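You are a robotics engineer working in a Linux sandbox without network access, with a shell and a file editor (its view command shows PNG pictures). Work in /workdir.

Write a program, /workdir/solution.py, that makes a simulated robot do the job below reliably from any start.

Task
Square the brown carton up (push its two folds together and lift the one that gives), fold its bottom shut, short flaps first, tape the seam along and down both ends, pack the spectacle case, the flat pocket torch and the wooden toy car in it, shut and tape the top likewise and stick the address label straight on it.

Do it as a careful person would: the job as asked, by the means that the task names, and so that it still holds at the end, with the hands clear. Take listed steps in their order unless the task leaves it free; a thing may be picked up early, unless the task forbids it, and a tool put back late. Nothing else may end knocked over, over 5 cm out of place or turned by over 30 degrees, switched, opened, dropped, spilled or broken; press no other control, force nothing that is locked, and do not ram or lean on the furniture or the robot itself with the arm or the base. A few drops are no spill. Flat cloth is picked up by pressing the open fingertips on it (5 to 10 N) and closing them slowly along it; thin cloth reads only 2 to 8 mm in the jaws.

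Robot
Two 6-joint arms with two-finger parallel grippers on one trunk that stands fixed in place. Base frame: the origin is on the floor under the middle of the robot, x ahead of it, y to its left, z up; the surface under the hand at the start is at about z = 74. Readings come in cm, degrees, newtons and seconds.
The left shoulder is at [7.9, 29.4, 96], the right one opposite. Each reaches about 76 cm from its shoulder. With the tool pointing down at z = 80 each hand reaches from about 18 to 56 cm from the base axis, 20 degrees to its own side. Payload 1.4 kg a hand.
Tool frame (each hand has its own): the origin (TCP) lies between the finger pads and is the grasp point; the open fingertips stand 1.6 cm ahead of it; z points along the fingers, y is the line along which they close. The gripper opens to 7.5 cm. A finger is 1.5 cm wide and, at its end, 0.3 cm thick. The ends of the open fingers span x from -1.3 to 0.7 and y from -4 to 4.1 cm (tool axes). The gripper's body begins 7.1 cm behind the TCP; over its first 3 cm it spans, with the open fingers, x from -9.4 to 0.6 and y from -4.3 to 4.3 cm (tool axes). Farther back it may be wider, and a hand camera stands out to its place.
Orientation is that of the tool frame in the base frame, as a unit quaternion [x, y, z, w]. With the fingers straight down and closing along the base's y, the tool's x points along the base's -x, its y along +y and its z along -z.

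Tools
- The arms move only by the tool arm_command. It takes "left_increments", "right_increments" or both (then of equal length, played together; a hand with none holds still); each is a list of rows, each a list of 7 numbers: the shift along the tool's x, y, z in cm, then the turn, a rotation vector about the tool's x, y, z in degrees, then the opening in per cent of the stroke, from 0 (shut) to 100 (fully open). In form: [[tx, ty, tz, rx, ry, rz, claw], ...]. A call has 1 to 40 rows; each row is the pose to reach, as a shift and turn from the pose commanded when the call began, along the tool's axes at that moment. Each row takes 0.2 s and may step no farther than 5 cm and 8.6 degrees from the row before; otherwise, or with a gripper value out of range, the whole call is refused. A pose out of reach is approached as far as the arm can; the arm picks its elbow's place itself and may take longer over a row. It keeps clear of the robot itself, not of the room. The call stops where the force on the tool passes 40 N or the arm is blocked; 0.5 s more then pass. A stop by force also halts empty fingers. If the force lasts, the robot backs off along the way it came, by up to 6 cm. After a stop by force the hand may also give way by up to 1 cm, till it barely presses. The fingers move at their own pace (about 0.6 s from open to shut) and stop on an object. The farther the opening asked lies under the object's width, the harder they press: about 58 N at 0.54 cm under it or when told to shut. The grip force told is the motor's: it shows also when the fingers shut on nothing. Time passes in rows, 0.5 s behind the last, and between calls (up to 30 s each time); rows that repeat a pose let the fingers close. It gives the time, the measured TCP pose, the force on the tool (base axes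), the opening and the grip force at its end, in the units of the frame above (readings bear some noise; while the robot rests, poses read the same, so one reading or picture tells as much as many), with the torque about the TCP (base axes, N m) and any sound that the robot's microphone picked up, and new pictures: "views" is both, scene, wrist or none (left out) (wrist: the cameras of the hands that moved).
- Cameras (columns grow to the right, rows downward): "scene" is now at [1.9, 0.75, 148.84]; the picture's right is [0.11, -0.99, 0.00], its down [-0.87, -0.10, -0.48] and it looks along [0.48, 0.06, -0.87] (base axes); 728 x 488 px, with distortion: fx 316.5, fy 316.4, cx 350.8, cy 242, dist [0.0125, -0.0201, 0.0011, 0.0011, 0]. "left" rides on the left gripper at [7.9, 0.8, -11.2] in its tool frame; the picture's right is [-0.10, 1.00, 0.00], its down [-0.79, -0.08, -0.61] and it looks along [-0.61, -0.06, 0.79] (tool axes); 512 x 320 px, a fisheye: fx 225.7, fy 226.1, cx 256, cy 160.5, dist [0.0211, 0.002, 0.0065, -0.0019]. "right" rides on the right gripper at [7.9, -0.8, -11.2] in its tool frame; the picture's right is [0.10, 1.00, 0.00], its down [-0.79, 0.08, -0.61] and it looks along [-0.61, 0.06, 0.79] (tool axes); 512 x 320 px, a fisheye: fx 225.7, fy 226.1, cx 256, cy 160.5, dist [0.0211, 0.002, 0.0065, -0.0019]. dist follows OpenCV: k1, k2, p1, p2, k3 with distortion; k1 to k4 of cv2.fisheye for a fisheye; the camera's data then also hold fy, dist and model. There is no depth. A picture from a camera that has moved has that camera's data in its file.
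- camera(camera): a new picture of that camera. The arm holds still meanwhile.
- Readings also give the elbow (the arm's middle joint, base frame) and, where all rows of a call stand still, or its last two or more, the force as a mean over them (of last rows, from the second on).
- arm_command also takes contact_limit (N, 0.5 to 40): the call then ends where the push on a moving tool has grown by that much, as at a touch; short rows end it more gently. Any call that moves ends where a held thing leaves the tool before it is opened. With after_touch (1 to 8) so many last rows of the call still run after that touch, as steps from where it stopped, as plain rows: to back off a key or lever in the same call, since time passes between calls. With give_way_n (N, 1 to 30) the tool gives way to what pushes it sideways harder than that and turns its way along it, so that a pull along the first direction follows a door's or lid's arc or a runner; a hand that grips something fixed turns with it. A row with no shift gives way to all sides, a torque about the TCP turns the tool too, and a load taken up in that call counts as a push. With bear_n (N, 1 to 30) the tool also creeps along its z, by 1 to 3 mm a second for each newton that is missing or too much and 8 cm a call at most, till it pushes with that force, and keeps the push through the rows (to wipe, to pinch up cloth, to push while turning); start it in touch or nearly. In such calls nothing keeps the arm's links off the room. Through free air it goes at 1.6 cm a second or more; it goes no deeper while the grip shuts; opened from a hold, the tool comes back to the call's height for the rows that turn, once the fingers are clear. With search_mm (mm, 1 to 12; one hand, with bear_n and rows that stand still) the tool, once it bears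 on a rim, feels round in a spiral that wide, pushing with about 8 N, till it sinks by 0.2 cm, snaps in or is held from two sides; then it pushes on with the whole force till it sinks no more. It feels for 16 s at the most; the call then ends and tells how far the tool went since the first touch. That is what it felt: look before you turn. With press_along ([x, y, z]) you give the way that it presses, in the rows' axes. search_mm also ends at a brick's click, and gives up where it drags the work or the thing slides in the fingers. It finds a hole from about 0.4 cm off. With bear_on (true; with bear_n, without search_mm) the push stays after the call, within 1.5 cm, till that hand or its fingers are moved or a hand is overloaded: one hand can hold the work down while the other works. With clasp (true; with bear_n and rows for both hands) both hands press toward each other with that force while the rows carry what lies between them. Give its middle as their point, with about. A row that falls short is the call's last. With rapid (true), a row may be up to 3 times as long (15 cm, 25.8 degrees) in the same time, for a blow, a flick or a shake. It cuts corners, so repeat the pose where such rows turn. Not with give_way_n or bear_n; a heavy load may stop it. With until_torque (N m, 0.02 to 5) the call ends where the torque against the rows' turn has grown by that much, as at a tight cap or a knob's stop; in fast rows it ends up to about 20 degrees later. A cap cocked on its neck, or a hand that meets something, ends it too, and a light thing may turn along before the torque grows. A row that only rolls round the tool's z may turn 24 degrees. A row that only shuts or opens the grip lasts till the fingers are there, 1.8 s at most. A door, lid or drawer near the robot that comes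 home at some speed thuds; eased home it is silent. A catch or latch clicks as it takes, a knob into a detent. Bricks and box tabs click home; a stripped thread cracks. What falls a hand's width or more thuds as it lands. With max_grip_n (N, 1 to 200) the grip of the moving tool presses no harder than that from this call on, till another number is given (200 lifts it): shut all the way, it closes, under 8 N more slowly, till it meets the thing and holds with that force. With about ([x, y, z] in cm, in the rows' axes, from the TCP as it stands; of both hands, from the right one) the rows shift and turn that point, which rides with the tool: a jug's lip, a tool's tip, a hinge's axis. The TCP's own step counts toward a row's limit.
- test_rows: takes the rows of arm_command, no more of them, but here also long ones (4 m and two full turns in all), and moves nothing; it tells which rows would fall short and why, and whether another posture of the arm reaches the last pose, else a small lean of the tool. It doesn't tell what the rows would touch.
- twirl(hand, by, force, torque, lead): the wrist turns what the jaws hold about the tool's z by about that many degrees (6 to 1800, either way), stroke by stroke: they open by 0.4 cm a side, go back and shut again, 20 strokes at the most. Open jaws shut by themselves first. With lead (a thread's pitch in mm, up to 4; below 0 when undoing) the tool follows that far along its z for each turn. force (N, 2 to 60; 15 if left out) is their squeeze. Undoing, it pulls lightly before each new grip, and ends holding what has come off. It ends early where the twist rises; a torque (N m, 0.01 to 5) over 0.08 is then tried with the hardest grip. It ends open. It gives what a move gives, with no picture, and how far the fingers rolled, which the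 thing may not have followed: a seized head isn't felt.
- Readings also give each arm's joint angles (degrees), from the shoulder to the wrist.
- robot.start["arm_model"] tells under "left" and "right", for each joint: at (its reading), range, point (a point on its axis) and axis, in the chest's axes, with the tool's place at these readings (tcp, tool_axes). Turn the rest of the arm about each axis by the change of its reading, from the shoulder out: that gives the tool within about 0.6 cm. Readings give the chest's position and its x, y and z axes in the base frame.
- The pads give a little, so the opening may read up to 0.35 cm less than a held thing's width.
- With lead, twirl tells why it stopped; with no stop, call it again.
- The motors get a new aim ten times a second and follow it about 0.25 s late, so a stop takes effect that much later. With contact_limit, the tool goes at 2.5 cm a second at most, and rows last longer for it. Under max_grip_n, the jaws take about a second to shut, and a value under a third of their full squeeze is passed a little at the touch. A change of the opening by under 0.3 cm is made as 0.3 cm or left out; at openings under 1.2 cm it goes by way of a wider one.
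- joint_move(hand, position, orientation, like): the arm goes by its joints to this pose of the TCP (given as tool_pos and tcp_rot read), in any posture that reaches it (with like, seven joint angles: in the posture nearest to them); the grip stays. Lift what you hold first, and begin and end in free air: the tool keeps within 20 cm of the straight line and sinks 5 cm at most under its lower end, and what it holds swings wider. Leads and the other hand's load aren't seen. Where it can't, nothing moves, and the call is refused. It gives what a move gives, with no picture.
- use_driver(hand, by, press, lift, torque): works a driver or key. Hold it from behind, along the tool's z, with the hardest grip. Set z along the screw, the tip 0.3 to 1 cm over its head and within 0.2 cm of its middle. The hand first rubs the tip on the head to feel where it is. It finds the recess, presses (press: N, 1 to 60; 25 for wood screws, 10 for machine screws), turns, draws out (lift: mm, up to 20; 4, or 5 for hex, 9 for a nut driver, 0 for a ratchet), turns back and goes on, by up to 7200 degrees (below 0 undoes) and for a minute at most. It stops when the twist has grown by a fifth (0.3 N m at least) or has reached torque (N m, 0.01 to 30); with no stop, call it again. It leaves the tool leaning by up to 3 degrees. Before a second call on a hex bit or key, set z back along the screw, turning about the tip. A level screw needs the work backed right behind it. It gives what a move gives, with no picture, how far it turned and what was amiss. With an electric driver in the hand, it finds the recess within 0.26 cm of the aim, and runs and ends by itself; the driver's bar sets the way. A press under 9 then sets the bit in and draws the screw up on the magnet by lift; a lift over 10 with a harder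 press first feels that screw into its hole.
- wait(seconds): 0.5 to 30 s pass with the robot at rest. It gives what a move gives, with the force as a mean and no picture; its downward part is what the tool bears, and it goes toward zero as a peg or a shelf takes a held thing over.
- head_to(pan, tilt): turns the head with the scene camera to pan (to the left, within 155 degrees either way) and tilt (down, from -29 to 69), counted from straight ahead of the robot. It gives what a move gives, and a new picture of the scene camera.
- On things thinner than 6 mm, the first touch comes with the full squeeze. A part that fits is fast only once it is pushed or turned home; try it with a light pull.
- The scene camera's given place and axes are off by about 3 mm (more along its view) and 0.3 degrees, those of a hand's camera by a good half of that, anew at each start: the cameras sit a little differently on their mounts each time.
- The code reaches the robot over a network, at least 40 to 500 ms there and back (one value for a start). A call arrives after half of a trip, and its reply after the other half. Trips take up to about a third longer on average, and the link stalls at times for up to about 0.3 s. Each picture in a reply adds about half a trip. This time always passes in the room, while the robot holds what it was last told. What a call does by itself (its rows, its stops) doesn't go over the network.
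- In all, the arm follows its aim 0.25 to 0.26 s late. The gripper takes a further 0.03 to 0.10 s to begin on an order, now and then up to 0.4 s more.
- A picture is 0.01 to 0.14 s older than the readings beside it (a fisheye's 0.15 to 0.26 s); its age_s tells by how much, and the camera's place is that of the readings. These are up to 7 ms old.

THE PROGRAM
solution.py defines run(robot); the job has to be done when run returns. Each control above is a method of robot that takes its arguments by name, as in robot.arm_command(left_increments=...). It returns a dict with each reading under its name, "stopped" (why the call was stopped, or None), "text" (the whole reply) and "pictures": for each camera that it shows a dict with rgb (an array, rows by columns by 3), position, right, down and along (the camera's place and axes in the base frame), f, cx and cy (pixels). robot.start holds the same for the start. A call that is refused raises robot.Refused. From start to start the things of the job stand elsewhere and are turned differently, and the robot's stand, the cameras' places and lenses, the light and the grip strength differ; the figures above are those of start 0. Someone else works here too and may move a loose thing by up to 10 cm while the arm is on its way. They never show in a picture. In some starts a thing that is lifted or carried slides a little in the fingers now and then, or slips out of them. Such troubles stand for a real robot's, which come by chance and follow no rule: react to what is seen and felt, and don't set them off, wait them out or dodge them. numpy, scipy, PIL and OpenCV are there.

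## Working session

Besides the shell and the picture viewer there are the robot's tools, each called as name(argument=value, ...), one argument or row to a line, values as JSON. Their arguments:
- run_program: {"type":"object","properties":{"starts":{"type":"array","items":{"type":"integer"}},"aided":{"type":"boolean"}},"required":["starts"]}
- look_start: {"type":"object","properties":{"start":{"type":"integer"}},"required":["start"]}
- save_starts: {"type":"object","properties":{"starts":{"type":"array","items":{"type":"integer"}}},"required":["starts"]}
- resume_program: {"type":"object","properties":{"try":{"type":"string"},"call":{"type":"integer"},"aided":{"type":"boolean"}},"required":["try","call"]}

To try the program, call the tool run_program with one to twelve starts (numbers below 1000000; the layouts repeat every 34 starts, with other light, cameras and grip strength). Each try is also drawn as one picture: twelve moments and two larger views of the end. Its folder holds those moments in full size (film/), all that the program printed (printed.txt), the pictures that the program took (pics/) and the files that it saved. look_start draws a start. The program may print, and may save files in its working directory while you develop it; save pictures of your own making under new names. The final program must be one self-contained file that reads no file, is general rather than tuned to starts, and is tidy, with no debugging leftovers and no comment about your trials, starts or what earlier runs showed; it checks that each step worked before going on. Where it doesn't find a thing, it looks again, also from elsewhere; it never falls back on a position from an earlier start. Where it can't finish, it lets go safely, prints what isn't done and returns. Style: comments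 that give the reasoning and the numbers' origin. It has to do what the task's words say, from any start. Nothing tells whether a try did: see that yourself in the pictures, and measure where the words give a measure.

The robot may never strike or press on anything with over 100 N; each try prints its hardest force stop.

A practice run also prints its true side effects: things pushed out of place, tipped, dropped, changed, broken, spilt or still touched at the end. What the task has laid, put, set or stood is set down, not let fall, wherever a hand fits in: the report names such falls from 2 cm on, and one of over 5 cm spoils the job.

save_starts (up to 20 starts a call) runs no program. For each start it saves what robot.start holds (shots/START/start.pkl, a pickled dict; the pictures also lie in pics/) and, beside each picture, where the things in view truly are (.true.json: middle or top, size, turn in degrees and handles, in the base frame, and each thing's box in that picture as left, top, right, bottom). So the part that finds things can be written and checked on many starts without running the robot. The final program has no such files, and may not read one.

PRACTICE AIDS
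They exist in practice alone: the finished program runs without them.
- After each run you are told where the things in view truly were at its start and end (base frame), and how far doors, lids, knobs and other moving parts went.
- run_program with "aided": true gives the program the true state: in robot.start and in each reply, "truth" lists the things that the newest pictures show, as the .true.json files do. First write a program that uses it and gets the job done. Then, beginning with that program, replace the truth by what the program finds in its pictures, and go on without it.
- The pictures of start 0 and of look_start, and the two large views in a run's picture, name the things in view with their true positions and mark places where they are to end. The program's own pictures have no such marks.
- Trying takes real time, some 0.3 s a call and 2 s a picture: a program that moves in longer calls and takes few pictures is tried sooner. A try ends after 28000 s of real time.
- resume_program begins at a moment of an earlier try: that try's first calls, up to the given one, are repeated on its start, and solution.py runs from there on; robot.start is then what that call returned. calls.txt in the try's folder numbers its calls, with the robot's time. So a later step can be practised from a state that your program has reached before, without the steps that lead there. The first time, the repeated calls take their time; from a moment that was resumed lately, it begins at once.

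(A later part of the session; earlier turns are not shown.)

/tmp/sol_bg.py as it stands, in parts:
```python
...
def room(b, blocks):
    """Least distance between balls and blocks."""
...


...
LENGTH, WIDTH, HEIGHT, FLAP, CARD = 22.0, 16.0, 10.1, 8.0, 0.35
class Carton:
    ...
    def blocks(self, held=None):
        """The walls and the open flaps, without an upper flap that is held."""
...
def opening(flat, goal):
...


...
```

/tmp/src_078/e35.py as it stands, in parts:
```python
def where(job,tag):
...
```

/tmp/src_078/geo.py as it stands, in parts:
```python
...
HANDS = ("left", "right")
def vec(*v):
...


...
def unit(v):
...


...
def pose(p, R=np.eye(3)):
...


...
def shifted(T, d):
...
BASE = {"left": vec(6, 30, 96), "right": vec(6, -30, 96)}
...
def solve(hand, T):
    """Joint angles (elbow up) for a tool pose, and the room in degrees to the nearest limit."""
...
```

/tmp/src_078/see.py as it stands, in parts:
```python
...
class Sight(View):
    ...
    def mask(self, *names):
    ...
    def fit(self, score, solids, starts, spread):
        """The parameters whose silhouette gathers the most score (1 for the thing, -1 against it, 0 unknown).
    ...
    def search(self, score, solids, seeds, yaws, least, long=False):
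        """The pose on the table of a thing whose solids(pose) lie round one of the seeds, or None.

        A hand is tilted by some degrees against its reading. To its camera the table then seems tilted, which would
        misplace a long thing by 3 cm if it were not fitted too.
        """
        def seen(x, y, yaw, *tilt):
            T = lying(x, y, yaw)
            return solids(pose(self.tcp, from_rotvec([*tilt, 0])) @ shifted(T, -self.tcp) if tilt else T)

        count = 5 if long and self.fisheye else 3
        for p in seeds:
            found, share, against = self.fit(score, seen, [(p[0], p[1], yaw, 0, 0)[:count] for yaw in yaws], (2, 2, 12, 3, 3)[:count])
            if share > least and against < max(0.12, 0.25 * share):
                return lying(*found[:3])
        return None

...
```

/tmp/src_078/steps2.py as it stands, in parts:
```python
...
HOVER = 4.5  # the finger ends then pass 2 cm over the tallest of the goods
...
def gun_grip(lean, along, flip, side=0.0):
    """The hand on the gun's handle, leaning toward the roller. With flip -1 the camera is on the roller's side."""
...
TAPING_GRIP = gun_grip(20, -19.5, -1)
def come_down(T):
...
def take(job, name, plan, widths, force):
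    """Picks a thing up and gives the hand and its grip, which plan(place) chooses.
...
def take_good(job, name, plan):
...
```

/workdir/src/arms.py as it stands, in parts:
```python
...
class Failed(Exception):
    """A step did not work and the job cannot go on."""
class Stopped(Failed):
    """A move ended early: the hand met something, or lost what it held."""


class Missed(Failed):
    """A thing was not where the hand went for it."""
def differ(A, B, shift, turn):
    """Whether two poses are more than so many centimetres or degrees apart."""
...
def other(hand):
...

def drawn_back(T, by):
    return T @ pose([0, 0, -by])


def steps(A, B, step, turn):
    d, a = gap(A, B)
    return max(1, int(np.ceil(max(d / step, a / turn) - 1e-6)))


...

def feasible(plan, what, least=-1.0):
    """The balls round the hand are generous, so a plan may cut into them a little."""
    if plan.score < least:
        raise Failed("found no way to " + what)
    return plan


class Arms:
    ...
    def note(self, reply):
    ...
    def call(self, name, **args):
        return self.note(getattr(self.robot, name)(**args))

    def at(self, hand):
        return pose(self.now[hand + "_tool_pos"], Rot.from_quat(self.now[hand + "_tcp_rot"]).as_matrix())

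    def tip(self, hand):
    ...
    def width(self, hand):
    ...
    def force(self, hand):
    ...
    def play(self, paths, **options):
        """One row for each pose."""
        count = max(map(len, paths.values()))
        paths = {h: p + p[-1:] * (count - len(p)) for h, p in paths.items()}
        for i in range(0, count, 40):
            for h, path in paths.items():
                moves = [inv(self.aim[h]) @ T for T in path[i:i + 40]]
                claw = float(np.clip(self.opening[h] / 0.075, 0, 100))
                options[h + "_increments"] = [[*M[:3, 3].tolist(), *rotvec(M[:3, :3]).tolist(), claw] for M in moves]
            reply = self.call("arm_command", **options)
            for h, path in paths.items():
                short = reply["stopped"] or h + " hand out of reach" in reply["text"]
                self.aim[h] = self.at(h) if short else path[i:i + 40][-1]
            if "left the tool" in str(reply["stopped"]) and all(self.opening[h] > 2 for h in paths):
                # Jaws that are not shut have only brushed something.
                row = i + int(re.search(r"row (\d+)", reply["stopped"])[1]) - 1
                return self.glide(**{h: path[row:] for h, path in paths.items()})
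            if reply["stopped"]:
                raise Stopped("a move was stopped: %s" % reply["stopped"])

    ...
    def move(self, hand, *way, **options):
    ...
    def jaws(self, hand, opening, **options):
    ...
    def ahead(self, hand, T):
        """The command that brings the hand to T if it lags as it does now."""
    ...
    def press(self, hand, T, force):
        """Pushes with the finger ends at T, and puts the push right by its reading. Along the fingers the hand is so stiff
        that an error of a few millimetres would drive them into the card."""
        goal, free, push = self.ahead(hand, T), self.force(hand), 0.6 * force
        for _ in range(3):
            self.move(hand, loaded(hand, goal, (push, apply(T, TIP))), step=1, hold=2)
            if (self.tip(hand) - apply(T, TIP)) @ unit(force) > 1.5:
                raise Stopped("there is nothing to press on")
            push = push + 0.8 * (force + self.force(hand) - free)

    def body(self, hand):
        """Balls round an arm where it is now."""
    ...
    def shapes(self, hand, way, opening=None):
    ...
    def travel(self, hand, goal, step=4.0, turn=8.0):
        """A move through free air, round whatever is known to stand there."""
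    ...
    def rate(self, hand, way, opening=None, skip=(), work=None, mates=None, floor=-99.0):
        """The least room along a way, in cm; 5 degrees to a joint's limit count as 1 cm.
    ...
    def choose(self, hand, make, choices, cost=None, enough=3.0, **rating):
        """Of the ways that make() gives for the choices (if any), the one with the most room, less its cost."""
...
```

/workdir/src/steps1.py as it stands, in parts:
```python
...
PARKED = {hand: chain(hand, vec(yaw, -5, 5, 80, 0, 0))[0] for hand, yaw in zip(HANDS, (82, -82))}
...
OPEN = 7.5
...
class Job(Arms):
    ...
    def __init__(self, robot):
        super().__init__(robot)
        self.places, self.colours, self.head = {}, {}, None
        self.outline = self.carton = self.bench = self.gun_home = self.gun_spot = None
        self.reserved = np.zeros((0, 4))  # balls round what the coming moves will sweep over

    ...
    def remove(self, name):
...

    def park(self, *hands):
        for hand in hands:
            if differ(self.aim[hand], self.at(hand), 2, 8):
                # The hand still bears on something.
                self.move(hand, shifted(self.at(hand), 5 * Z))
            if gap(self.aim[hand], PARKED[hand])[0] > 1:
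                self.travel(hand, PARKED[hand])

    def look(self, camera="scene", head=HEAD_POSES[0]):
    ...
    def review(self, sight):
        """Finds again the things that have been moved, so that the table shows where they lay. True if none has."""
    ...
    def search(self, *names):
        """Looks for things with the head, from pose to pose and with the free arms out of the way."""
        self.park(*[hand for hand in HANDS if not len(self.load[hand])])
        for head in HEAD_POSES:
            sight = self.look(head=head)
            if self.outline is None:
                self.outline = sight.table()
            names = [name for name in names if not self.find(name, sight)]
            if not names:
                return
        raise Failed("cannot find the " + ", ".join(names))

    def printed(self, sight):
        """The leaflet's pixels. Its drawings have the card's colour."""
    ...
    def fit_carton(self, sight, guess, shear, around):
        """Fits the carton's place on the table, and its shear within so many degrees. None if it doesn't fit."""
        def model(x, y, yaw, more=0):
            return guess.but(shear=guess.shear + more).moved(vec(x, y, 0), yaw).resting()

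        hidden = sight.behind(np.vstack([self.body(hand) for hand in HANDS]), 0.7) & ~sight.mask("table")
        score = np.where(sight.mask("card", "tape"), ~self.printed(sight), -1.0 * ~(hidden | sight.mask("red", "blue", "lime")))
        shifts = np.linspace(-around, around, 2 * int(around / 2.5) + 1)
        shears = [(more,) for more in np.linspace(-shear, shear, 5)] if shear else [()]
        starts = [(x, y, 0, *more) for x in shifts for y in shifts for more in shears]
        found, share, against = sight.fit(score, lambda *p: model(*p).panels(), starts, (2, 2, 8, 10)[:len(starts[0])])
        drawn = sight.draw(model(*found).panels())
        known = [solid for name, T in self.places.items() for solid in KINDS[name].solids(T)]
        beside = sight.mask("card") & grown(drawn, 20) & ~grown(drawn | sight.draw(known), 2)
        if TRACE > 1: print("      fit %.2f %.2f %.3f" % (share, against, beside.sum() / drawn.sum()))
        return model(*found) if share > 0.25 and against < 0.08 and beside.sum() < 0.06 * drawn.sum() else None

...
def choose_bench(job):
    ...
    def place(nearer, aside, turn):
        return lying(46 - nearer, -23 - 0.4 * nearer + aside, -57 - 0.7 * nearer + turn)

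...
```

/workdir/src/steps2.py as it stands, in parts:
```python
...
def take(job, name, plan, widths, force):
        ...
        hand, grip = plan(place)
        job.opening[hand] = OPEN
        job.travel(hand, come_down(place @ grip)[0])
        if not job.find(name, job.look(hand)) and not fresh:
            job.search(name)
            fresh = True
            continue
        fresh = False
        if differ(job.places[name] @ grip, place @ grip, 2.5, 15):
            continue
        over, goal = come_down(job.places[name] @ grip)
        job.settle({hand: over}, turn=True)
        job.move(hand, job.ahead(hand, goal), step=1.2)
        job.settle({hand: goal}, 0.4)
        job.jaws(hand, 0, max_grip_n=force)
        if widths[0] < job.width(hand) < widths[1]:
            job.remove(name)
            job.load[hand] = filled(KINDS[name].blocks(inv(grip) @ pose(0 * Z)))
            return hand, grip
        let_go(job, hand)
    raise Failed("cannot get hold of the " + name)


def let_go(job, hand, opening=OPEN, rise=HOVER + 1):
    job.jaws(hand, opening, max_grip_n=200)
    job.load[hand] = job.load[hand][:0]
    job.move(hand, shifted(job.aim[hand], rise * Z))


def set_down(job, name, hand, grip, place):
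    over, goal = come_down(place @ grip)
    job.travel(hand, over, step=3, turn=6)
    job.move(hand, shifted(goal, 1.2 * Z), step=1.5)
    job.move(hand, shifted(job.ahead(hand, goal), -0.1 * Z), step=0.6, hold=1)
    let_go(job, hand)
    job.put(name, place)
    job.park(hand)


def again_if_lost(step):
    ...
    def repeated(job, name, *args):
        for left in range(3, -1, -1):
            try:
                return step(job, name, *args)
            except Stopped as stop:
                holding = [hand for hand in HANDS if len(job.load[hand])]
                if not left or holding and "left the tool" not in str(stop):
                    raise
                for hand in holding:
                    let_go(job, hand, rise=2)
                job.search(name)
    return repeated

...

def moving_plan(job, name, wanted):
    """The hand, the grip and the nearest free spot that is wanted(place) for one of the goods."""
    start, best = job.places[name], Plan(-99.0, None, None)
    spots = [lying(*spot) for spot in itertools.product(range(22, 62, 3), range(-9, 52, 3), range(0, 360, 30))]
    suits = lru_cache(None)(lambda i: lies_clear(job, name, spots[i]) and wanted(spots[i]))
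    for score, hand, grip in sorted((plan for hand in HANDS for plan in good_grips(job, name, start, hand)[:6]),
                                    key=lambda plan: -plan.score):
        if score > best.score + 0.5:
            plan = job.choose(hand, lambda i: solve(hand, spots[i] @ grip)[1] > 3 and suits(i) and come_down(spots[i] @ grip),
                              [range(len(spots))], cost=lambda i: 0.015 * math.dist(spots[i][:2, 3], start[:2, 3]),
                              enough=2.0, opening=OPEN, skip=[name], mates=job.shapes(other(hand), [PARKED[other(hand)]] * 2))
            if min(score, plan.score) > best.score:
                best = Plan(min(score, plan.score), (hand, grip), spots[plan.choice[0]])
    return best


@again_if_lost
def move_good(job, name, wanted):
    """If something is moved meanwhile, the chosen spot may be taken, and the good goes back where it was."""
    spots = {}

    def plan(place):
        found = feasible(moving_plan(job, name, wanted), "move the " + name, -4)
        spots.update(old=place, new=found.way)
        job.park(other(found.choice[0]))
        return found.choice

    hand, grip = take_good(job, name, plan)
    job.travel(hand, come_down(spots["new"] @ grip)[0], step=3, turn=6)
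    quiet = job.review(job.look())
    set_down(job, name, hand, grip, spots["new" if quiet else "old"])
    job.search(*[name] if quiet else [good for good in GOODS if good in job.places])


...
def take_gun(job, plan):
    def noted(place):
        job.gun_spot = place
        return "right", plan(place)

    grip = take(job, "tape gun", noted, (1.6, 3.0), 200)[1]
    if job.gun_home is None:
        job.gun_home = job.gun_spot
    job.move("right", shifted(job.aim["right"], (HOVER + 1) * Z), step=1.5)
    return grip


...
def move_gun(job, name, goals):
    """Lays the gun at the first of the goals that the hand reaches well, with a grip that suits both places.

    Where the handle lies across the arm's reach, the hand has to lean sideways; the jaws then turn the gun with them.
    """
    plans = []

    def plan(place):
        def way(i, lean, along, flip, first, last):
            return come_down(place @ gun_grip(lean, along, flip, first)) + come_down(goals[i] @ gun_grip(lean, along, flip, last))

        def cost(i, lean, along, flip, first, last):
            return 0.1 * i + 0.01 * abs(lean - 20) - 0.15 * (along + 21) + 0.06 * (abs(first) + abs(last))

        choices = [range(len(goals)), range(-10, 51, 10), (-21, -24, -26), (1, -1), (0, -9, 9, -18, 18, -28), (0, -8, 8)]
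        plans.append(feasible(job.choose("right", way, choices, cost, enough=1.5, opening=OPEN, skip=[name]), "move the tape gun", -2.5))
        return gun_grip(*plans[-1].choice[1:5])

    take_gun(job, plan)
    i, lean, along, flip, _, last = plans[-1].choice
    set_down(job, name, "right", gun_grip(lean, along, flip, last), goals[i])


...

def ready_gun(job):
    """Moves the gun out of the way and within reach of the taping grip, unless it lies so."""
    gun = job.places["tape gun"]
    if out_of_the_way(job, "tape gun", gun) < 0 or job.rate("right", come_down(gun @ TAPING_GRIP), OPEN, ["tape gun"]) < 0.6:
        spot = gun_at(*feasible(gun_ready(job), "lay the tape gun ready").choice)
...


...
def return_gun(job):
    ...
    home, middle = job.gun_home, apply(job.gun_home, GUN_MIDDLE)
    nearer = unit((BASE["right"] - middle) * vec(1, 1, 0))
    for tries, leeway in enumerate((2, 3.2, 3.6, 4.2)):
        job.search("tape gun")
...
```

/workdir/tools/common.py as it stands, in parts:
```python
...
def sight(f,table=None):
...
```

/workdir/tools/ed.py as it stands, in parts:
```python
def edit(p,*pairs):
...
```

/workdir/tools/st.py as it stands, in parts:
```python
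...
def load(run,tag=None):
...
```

View /tmp/m.png

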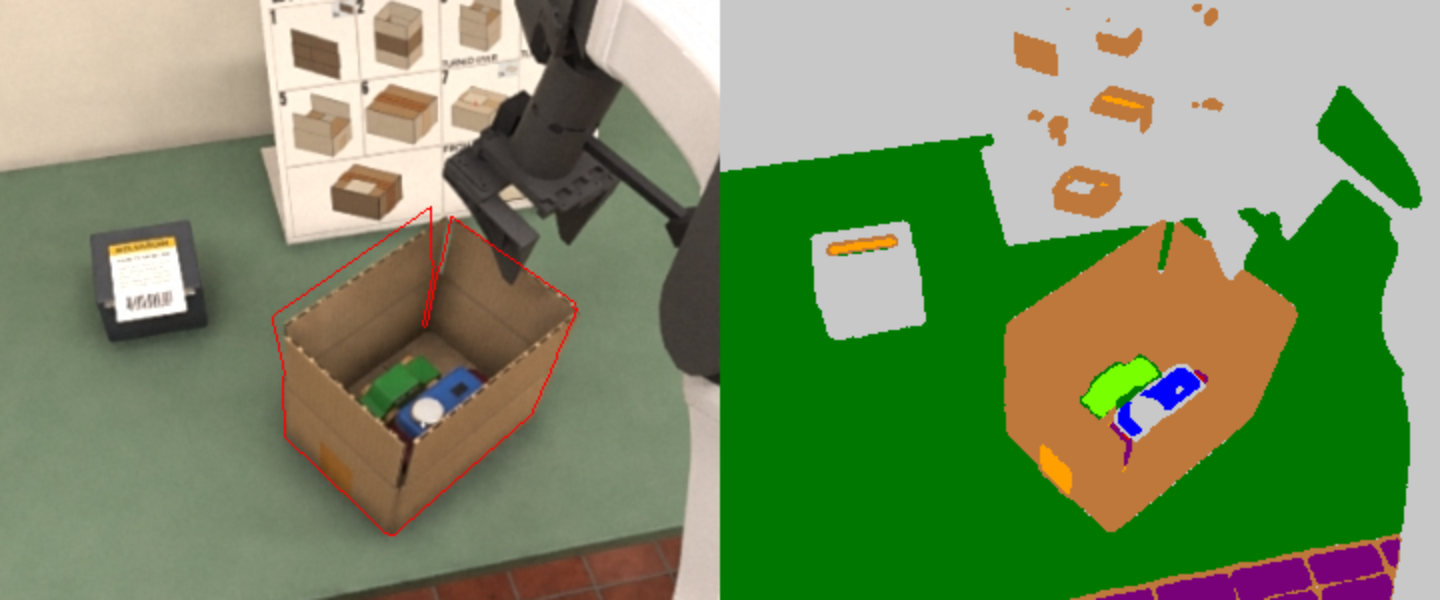

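View /tmp/m3.png

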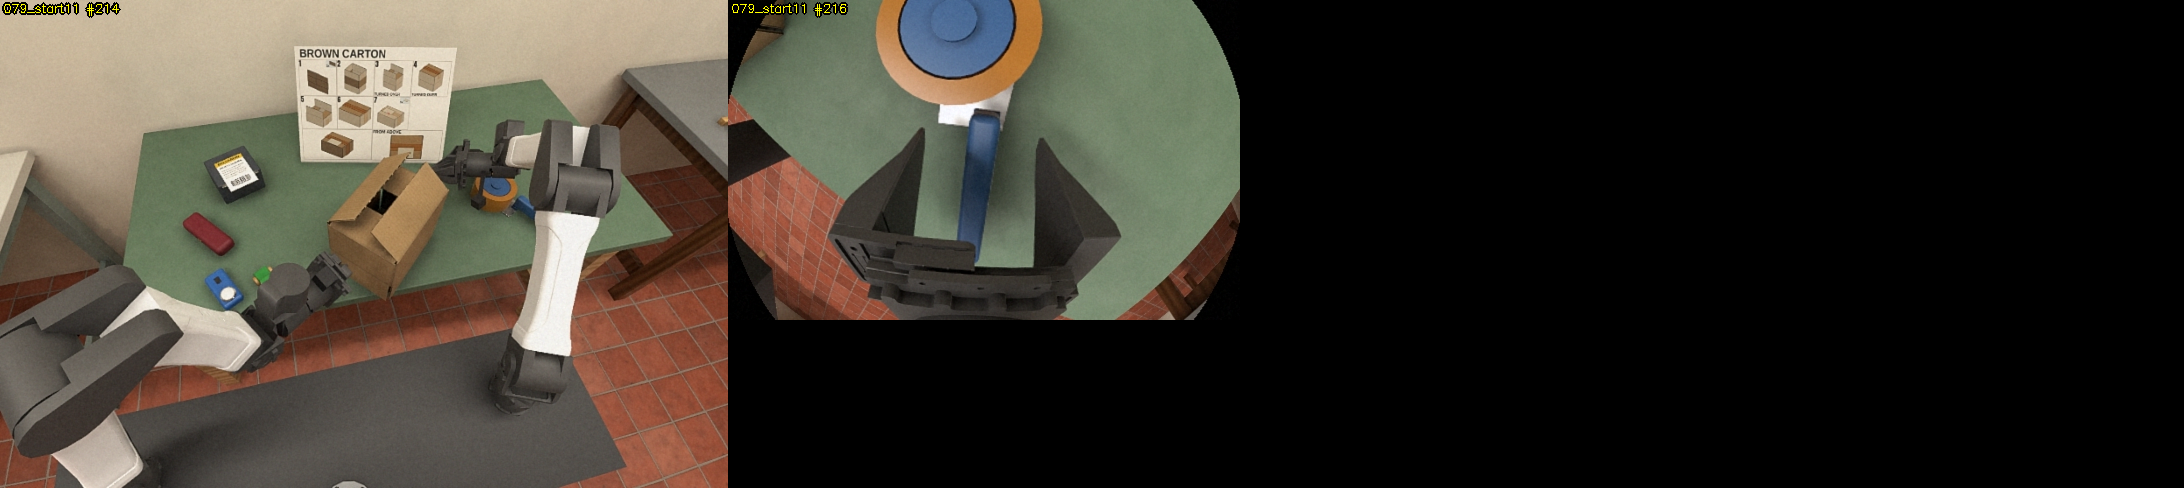

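```bash
cd /workdir; rm -rf /tmp/src_079; cp -r src /tmp/src_079; sed -n 1,30p src/geo.py; sed -n '1,/^class Carton/p' src/model.py; cat tools/dry.py
```

```text
import itertools
import math
import re
from collections import namedtuple
from functools import lru_cache, partial

import numpy as np
import cv2
from scipy.optimize import minimize
from scipy.spatial.transform import Rotation as Rot

X, Y, Z = np.eye(3)
HANDS = ("left", "right")


def vec(*v):
    return np.array(v, float)


def cos(deg):
    return math.cos(math.radians(deg))


def sin(deg):
    return math.sin(math.radians(deg))


def acos(c):
    return math.degrees(math.acos(max(-1.0, min(1.0, c))))



# ---------------------------------------------------------------- shapes
TABLE = 74.0
TIP = vec(-0.3, 0, 1.6)  # middle of the finger ends in the tool frame


class Block:
    """A box in the room: the pose of its middle and its half sizes."""

    def __init__(self, T, size):
        self.T, self.half = T, np.asarray(size, float) / 2

    def distance(self, pts):
        d = np.abs((pts - self.T[:3, 3]) @ self.T[:3, :3]) - self.half
        return np.linalg.norm(np.maximum(d, 0), axis=-1) + np.minimum(d.max(-1), 0)

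    def balls(self, radius=1.5):
        """Balls that roughly fill the block."""
        radius = min(radius, *self.half)
        rows = [np.linspace(radius - h, h - radius, int(np.ceil(h / 2))) if h > 2 else [0] for h in self.half]
        middles = apply(self.T, list(itertools.product(*rows)))
        return np.column_stack([middles, np.full(len(middles), radius)])


def filled(blocks):
    return np.vstack([block.balls() for block in blocks])


# The stand with the plate that carries the arms, and the mast of the head. They are measured in the scene picture;
# the robot keeps another 1.8 cm round the stand.
TRUNK = [Block(pose([4.3, 0, 71.3]), (24, 86, 40)), Block(pose([-3, 0, 120]), (8, 8, 62))]

# Balls (x, y, z, radius) that cover a finger, with y counted from its pad, and the rest of a hand.
FINGER = np.array([[0.3, 0.15, 1.35, 0.25], [-1, 0.15, 1.35, 0.25], [0.1, 0.5, -1.5, 0.5], [-3.1, 0.5, -1.5, 0.5],
                   [-1.5, 0.5, -1.5, 0.5], *([x, 0.7, -3.1, 0.7] for x in (-0.1, -1.9, -3.7, -5.5)),
                   *([x, 1.0, -4.8, 1.0] for x in (-0.3, -2.3, -4.4, -6.4)), [-8.4, 1.0, -5.2, 1.0]])
FINGER_ENDS = [i + first for first in (0, len(FINGER)) for i in range(3)]
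PALM = np.array([[x, y, -8.3, 1.4] for x in (-0.6, -4.4, -8.2) for y in (-3.1, 0, 3.1)]
                + [[-4.4, 0, -12.5, 3.6], [-4.4, 0, -16.6, 4.0], [3, 0, -11.8, 1.0], [8.2, 0, -11.8, 2.4]])


def balls(hand, q, opening=0.0):
    """Balls that cover the hand and the arm, in the base frame."""
    T, joints = chain(hand, q)
    finger = FINGER + vec(0, opening / 2, 0, 0)
    local = np.vstack([finger, finger * vec(1, -1, 1, 1), PALM])
    shoulder, elbow, wrist = joints[:3]
    motor = joints[3] + 7 * rot(Z, q[0]) @ rot(Y, sum(q[1:4])) @ Z
    arm = [[*motor, 3.3], [*wrist, 4.5], [*elbow, 5.5]] + [[*(elbow + (wrist - elbow) * t), 4.5] for t in (0.25, 0.5, 0.75)]
    arm += [[*(shoulder + (elbow - shoulder) * t), 4.0] for t in (0.5, 0.75)]
    return np.vstack([np.column_stack([apply(T, local[:, :3]), local[:, 3]]), arm])


def room(b, blocks):
    """Least distance between balls and blocks."""
    return min([(k.distance(b[:, :3]) - b[:, 3]).min() for k in blocks], default=99.0)


def apart(a, b):
    """Least distance between two sets of balls."""
    return (np.linalg.norm(a[:, None, :3] - b[None, :, :3], axis=-1) - a[:, None, 3] - b[None, :, 3]).min()


def between(a, b):
    """Room between two arms, less what the robot itself keeps: 1.5 cm, and 4.8 round an elbow and a square forearm.

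    The last 49 balls are the arm's own; any before them cover what it holds, of which the robot knows nothing.
    """
    kept = np.full((len(a), len(b)), 1.5)
    kept[-6:-2, -49:] = kept[-49:, -6:-2] = 4.8
    return (np.linalg.norm(a[:, None, :3] - b[None, :, :3], axis=-1) - a[:, None, 3] - b[None, :, 3] - kept).min()


def own_room(hand, b):
    """Distance of the hand and forearm from the trunk, and of the hand from the arm's own shoulder and upper arm."""
    own = np.vstack([b[-2:], [[*BASE[hand], 6.0]]])
    return min(room(b[:-2], TRUNK), apart(b[:-6], own))


# The carton's inner sizes, the length of its flaps and the card's thickness. The creases of the
# short flaps lie one card lower than those of the long ones, which are to lie on top.
LENGTH, WIDTH, HEIGHT, FLAP, CARD = 22.0, 16.0, 10.1, 8.0, 0.35


class Carton:
# offline run of solution.py with a perfect robot and perception: ./py tools/dry.py [-v] layouts...
import sys,pickle,glob,os,copy,time,io,contextlib,numpy as np
from scipy.spatial.transform import Rotation as Rot
F=pickle.load(open('/workdir/view/found.pkl','rb')); src=open('/workdir/solution.py').read()
st0=pickle.load(open(glob.glob('/workdir/runs/040_start0/log.pkl')[0],'rb'))[0]
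NAMES={'carton':'brown carton','tape gun':'blue tape gun','leaflet':'carton leaflet','label':'address label'}
def one(n):
    g={}; exec(src,g); g['DRY']=True; g['VERBOSE']='-vv' in sys.argv
    class R:
        class Refused(Exception): pass
        def __init__(s): s.s={k:v for k,v in st0.items() if k not in('pictures','truth')}; s.s['text']=''; s.s['stopped']=None; s.start=dict(s.s); s.calls=0
        def arm_command(s,**k):
            job=g['JOB'][0]; s.calls+=1
            for h in('left','right'):
                rows=k.get(h+'_increments')
                if rows:
                    r=rows[-1]; T=job.aim[h]@g['pose'](r[:3],g['from_rotvec'](r[3:6])); m=len(rows); last=np.eye(4)
                    for row in rows:
                        M=g['pose'](row[:3],g['from_rotvec'](row[3:6])); d,a=g['gap'](last,M); last=M; assert d<=5 and a<=8.6,(d,a)
                    s.s[h+'_tool_pos']=list(T[:3,3]); s.s[h+'_tcp_rot']=list(Rot.from_matrix(T[:3,:3]).as_quat())
                    f=sys._getframe(); w=.3
                    while f:
                        if f.f_code.co_name=='take': w=sum(f.f_locals['widths'])/2
                        if f.f_code.co_name=='lay_label': w=.03
                        f=f.f_back
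                    s.s[h+'_grip_width']=r[6]*.075 if r[6] else (s.s[h+'_grip_width'] if len(job.load[h]) else w)
            s.s['t']+=m*.2+.8; return dict(s.s)
        def __getattr__(s,n): return lambda **k:dict(s.s)
    J=g['Job']; slid=[]; _sl=g['slide_carton']
    g['slide_carton']=lambda job,goal:(_sl(job,goal),slid.append(goal))
    def look(s,*a,**k): s.outline=F[n]['outline']; s.robot.calls+=1
    def find(s,name,sight):
        if name not in s.places: s.put(name,slid[-1] if name=='carton' and slid else F[n][NAMES.get(name,name)])
        return True
    def see_carton(s,guess,*a,**k):
        if k.get('shear')==23:
            if not opened: return None
            guess=g['on_its_side'](s.places['carton'],46)
        s.put_carton(guess); return guess
    opened=[]; _oc=g['open_carton']; g['open_carton']=lambda job,goal,*a:(opened.append((job.places['carton'],goal)),_oc(job,goal,*a))
    J.look,J.find,J.see_carton=look,find,see_carton
    if 'dry_patch' in g: g['dry_patch']()
    r=R(); out=io.StringIO(); t=time.time()
    with contextlib.redirect_stdout(out): g['run'](r)
    lines=out.getvalue().split('\n')
    if not any(a.startswith('-v') for a in sys.argv):
        lim=float(os.environ.get('LIM',0.3))
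        lines=[l for l in lines if l.startswith(('FAILED','  !!')) or l.startswith('  plan') and float(l.split()[1])<lim]
    b=g['JOB'][0].bench
    return f"{n}: t{r.s['t']:.0f} calls {r.calls} cpu {time.time()-t:.0f} bench {b[0,3]:.0f} {b[1,3]:.0f} {g['bearing'](b[:3,0]):.0f} moves {out.getvalue().count('== moved')}"+''.join(f" slid {T[0,3]:.0f} {T[1,3]:.0f} {g['bearing'](T[:3,0]):.0f}" for T in slid)+''.join(' open %d %d %d'%(A[0,3],A[1,3],g['bearing'](A[:3,0]))+(' -> %d %d %d'%(B[0,3],B[1,3],g['bearing'](B[:3,0])) if g['differ'](A,B,.1,1) else '') for A,B in opened)+''.join('\n   '+l.strip()[:170] for l in lines if l.strip())
os.chdir('/tmp')
ns=[int(a) for a in sys.argv[1:] if a[0]!='-'] or range(34)
from multiprocessing import Pool
import re,collections
agg=collections.OrderedDict(); heads=[]
with Pool(2) as p:
    for n,o in zip(ns,p.imap(one,ns)):
        if any(a.startswith('-v') for a in sys.argv): print(o,flush=True); continue
        L=o.split('\n'); heads.append(re.sub(r' calls \d+| bench| t\d+','',L[0]))
        for l in L[1:]:
            l=l.strip()
            if l.startswith('plan'): w=l.split(); key=' '.join(w[2:]).split(' (')[0]+' '+' '.join(re.findall(r'[lr] [a-zA-Z0-9/ =-]+@\d+',l.split(')')[-1])); key=re.sub(r'=-?\d+','',key); v=w[1]
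            elif l.startswith('!!'): w=l.split(); key='margin '+w[3]+' '+w[-1]; v=w[4]
            else: key=l.split(" ['")[0][:90]+' '+l.split(" ['")[-1][-50:]; v=''
            agg.setdefault(key,[]).append(f'{n}:{v}' if v else str(n))
if '-h' in sys.argv: print(' | '.join(heads))
for k,v in agg.items(): print(k,'=>',' '.join(v[:8]),f'(+{len(v)-8})' if len(v)>8 else '')
```

```bash
cd /workdir; cat > /tmp/p.py <<'E'
exec(open('/workdir/tools/ed.py').read())
edit('geo.py','import cv2\nfrom scipy.optimize','import cv2\nfrom scipy.ndimage import binary_fill_holes\nfrom scipy.optimize')
edit('arms.py',
'def feasible(plan, what, least=-1.0):','def feasible(plan, what, least=-3.0):',
'''        return self.note(getattr(self.robot, name)(**args))
''','''        try:
            return self.note(getattr(self.robot, name)(**args))
        except self.robot.Refused as refusal:
            raise Failed("the robot refused a call: %s" % refusal) from refusal
''',
'''        goal, free, push = self.ahead(hand, T), self.force(hand), 0.6 * force
''','''        goal, free, push = self.ahead(hand, T), self.force(hand), 0.6 * force
        # The command for a push lies centimetres to the side, so the hand has to touch first.
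        self.move(hand, goal, step=1)
''',
'''def drawn_back(T, by):
    return T @ pose([0, 0, -by])
''','''def drawn_back(T, by):
    return T @ pose([0, 0, -by])


def outward(hand, T):
    """The level way from an arm's shoulder to a pose."""
    return unit((T[:3, 3] - BASE[hand]) * vec(1, 1, 0))
''')
edit('see.py',
'''        for p in seeds:
            found, share, against = self.fit(score, seen, [(p[0], p[1], yaw, 0, 0)[:count] for yaw in yaws], (2, 2, 12, 3, 3)[:count])
''','''        # The seed of a long thing is off if the picture's edge cuts it.
        shifts = (0, -2.5, 2.5) if long else (0,)
        for p in seeds:
            starts = [(p[0] + x, p[1] + y, yaw, 0, 0)[:count] for x in shifts for y in shifts for yaw in yaws]
            found, share, against = self.fit(score, seen, starts, (2, 2, 12, 3, 3)[:count])
''')
edit('steps1.py',
'''        self.places, self.colours, self.head = {}, {}, None
''','''        self.places, self.colours, self.head = {}, {}, None
        self.held, self.packed = {}, set()  # by hand: a loose thing, the grip on it and where it was taken
''',
'self.outline = self.carton = self.bench = self.gun_home = self.gun_spot = None','self.outline = self.carton = self.bench = self.gun_home = self.label_grip = None',
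'''    def park(self, *hands):
''','''    def pinching(self, hand):
        return CARD / 3 < self.width(hand) < 1

    def back_off(self, hand):
        """Draws a hand back along its fingers till it is clear of the carton, and in from a full stretch."""
        for _ in range(4):
            T = self.at(hand)
            goals = [shifted(drawn_back(T, 5.5), up * Z - inward * outward(hand, T)) for inward in (0, 1.5, 3) for up in (1.5, 0)]
            with contextlib.suppress(Stopped):
                self.move(hand, max(goals, key=lambda goal: min(5, solve(hand, goal)[1])), step=1.2)
            if room(self.body(hand), self.blocks.get("carton", ())) > 0:
                return

    def park(self, *hands):
''',
'''        score = np.where(sight.mask("card", "tape"), ~self.printed(sight), -1.0 * ~(hidden | sight.mask("red", "blue", "lime")))
''','''        # The goods and the label show amid the card.
        card = sight.mask("card", "tape")
        hidden |= sight.mask("red", "blue", "lime") | binary_fill_holes(card)
        score = np.where(card, ~self.printed(sight), -1.0 * ~hidden)
''',
'-57 - 0.7 * nearer','-57 - 1.3 * nearer',
'self.park(*[hand for hand in HANDS if not len(self.load[hand])])','self.park(*[hand for hand in HANDS if hand not in self.held])')
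edit('geo.py','import itertools\n','import contextlib\nimport itertools\n')
edit('steps2.py',
'''        if differ(job.places[name] @ grip, place @ grip, 2.5, 15):
            continue
        over, goal = come_down(job.places[name] @ grip)
''','''        over, goal = come_down(job.places[name] @ grip)
        planned, margin = (min(solve(hand, T)[1] for T in come_down(low)) for low in (place @ grip, goal))
        if differ(goal, place @ grip, 2.5, 15) or margin < min(4, planned - 3):
            continue
''',
'''            job.remove(name)
            job.load[hand] =''','''            job.held[hand] = name, grip, job.places[name]
            job.remove(name)
            job.load[hand] =''',
'''def let_go(job, hand, opening=OPEN, rise=HOVER + 1):
    job.jaws(hand, opening, max_grip_n=200)
    job.load[hand] = job.load[hand][:0]
    job.move(hand, shifted(job.aim[hand], rise * Z))
''','''def let_go(job, hand, opening=OPEN, rise=HOVER + 1):
    job.held.pop(hand, None)
    job.load[hand] = job.load[hand][:0]
    job.jaws(hand, opening, max_grip_n=200)
    if rise:
        job.move(hand, shifted(job.aim[hand], rise * Z))
''',
'''def set_down(job, name, hand, grip, place):
    over, goal''','''def set_down(job, hand, place=None, grip=None):
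    """Lays a held thing at a place, or else back where it was."""
    name, old_grip, old_place = job.held[hand]
    place, grip = old_place if place is None else place, old_grip if grip is None else grip
    over, goal''',
'''            except Stopped as stop:
                holding = [hand for hand in HANDS if len(job.load[hand])]
                if not left or holding and "left the tool" not in str(stop):
                    raise
                for hand in holding:
                    let_go(job, hand, rise=2)
                job.search(name)
''','''            except Slipped:
                if not left or not job.held:
                    raise
                let_go(job, *job.held, rise=2)
                job.search(name)
''',
'''def moving_plan(job, name, wanted):
    """The hand, the grip and the nearest free spot that is wanted(place) for one of the goods."""
''','''def moving_plan(job, name, wanted, pull=0.0):
    """The hand, the grip and the nearest free spot that is wanted(place) for one of the goods.

    With a pull, spots count for less as they lie beyond 43 cm from the right shoulder.
    """
    def cost(i):
        return 0.015 * math.dist(spots[i][:2, 3], start[:2, 3]) + pull * max(0, math.dist(spots[i][:2, 3], BASE["right"][:2]) - 43)

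''',
'''                              [range(len(spots))], cost=lambda i: 0.015 * math.dist(spots[i][:2, 3], start[:2, 3]),
                              enough=2.0, opening=OPEN, skip=[name], mates=job.shapes(other(hand), [PARKED[other(hand)]] * 2))
''','''                              [range(len(spots))], cost, enough=2.0, opening=OPEN, skip=[name],
                              mates=job.shapes(other(hand), [PARKED[other(hand)]] * 2))
''',
'''def move_good(job, name, wanted):
    """If something is moved meanwhile, the chosen spot may be taken, and the good goes back where it was."""
    spots = {}

    def plan(place):
        found = feasible(moving_plan(job, name, wanted), "move the " + name, -4)
        spots.update(old=place, new=found.way)
        job.park(other(found.choice[0]))
        return found.choice

    hand, grip = take_good(job, name, plan)
    job.travel(hand, come_down(spots["new"] @ grip)[0], step=3, turn=6)
    quiet = job.review(job.look())
    set_down(job, name, hand, grip, spots["new" if quiet else "old"])
''','''def move_good(job, name, *wishes):
    """If something is moved meanwhile, the chosen spot may be taken, and the good goes back where it was."""
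    plans = []

    def plan(place):
        plans.append(feasible(moving_plan(job, name, *wishes), "move the " + name, -4))
        job.park(other(plans[-1].choice[0]))
        return plans[-1].choice

    hand, grip = take_good(job, name, plan)
    job.travel(hand, come_down(plans[-1].way @ grip)[0], step=3, turn=6)
    quiet = job.review(job.look())
    set_down(job, hand, plans[-1].way if quiet else None)
''',
'''    def noted(place):
        job.gun_spot = place
        return "right", plan(place)

    grip = take(job, "tape gun", noted, (1.6, 3.0), 200)[1]
    if job.gun_home is None:
        job.gun_home = job.gun_spot
    job.move("right", shifted(job.aim["right"], (HOVER + 1) * Z), step=1.5)
    return grip
''','''    """The place from which the gun is first taken is its home. The head tells that better than the hand's camera."""
    places = []

    def noted(place):
        places.append(place)
        return "right", plan(place)

    take(job, "tape gun", noted, (1.6, 3.0), 200)
    job.held["right"] = *job.held["right"][:2], places[-1]
    if job.gun_home is None:
        job.gun_home = places[-1]
    job.move("right", shifted(job.aim["right"], (HOVER + 1) * Z), step=1.5)
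''',
'''        plans.append(feasible(job.choose("right", way, choices, cost, enough=1.5, opening=OPEN, skip=[name]), "move the tape gun", -2.5))
''','''        plans.append(feasible(job.choose("right", way, choices, cost, enough=1.5, opening=OPEN, skip=[name]), "move the tape gun"))
''',
'set_down(job, name, "right", gun_grip(lean, along, flip, last), goals[i])','set_down(job, "right", goals[i], gun_grip(lean, along, flip, last))',
'''def ready_gun(job):
''','''def taping_grip(job, gun, spare=-1.0):
    """The taping grip, if the hand has so much room to take the gun with it there."""
    if job.rate("right", come_down(gun @ TAPING_GRIP), OPEN, ["tape gun"]) < spare:
        raise Missed("cannot reach the tape gun")
    return TAPING_GRIP


def ready_gun(job):
''',
'''    nearer = unit((BASE["right"] - middle) * vec(1, 1, 0))
''','''    nearer = -outward("right", pose(middle))
''')
edit('steps2.py','''def taping_grip(job, gun, spare=-1.0):
    """The taping grip, if the hand has so much room to take the gun with it there."""
    if job.rate("right", come_down(gun @ TAPING_GRIP), OPEN, ["tape gun"]) < spare:
        raise Missed("cannot reach the tape gun")
    return TAPING_GRIP
''','''def room_for_taping_grip(job, gun):
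    return job.rate("right", come_down(gun @ TAPING_GRIP), OPEN, ["tape gun"])
''','job.rate("right", come_down(gun @ TAPING_GRIP), OPEN, ["tape gun"]) < 0.6:','room_for_taping_grip(job, gun) < 0.6:')
edit('arms.py','''    """A move ended early: the hand met something, or lost what it held."""

''','''    """A move ended early, for the hand met something."""


class Slipped(Stopped):
    """A move ended early, for the hand lost what it held."""

''','''            if "left the tool" in str(reply["stopped"]) and all(self.opening[h] > 2 for h in paths):
''','''            slipped = "left the tool" in str(reply["stopped"])
            if slipped and all(self.opening[h] > 2 for h in paths):
''','''                raise Stopped("a move was stopped: %s" % reply["stopped"])''','''                raise (Slipped if slipped else Stopped)("a move was %s" % reply["stopped"])''')
E
python3 /tmp/p.py && grep -n "gun_spot\|set_down\|left the tool\|job.load\|feasible(.*, -[0-9]" src/steps*.py | cut -c1-170
```

```text
src/steps2.py:53:            job.load[hand] = filled(KINDS[name].blocks(inv(grip) @ pose(0 * Z)))
src/steps2.py:61:    job.load[hand] = job.load[hand][:0]
src/steps2.py:67:def set_down(job, hand, place=None, grip=None):
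src/steps2.py:155:        plans.append(feasible(moving_plan(job, name, *wishes), "move the " + name, -4))
src/steps2.py:162:    set_down(job, hand, plans[-1].way if quiet else None)
src/steps2.py:207:    set_down(job, "right", goals[i], gun_grip(lean, along, flip, last))
src/steps3.py:159:    plan = feasible(folds_plan(job, sliding(job.places["carton"], goal)), "slide the carton", -2.5)
src/steps3.py:169:    squeeze = Squeeze(job, feasible(folds_plan(job, opening(flat, goal)), "reach the carton's folds", -2.5), (0.15, height))
src/steps3.py:355:    plan = feasible(stand_plan(job, cartons), "stand the carton up", -3)
src/steps3.py:382:    plan = feasible(job.choose("right", way, [(4, 6, 8), range(-75, 46, 15), (1, -1)], skip=["carton"], enough=2.0,
src/steps4.py:24:    plan = feasible(job.choose("right", way, [(55, 50, 45), (-3, -1.5, 0, 1.5, 3), range(-50, 51, 10), (1, -1)], enough=2.0,
src/steps4.py:48:    plan = feasible(job.choose("right", way, [(0, -8, 8), (5, 10) if k else (12, 18)], opening=0, skip=["carton"],
src/steps4.py:144:    plan = feasible(job.choose("right", way, [(4, 7), (45, 55, 65), range(-60, 91, 30), (0, 180, 90, -90)], opening=0, enough=1.5,
src/steps4.py:293:    return feasible(job.choose("left", way, [(0, 3, 5, 7), (20, 27, 35, 42), range(-120, -59, 10), (0, -45, 45, -90, 90)], cost,
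src/steps4.py:401:        if "left the tool" in str(stop):
src/steps4.py:406:    set_down(job, name, "right", TAPING_GRIP, job.gun_spot)
src/steps5.py:84:    if carry_clasped(job, feasible(clasp_plan(job, shift), "clasp the carton", -2).way, CLASP):
src/steps5.py:166:    job.load["right"] = job.load["right"][:0]
src/steps6.py:53:    label, plan = job.places["label"], feasible(label_plan(job), "reach the label", -2.5)
src/steps6.py:71:    job.load["left"] = Block(inv(label_grip(flip, slant)) @ pose([1, 0, -1.5]), (9, LABEL[1], 3)).balls()
src/steps6.py:73:    job.load["left"] = job.load["left"][:0]
src/steps6.py:106:    plan = feasible(job.choose("right", way, [(80, 70, 60, 50), range(-60, 101, 20), (0, 90, -90, 180)], opening=0, skip=["carton"],
```

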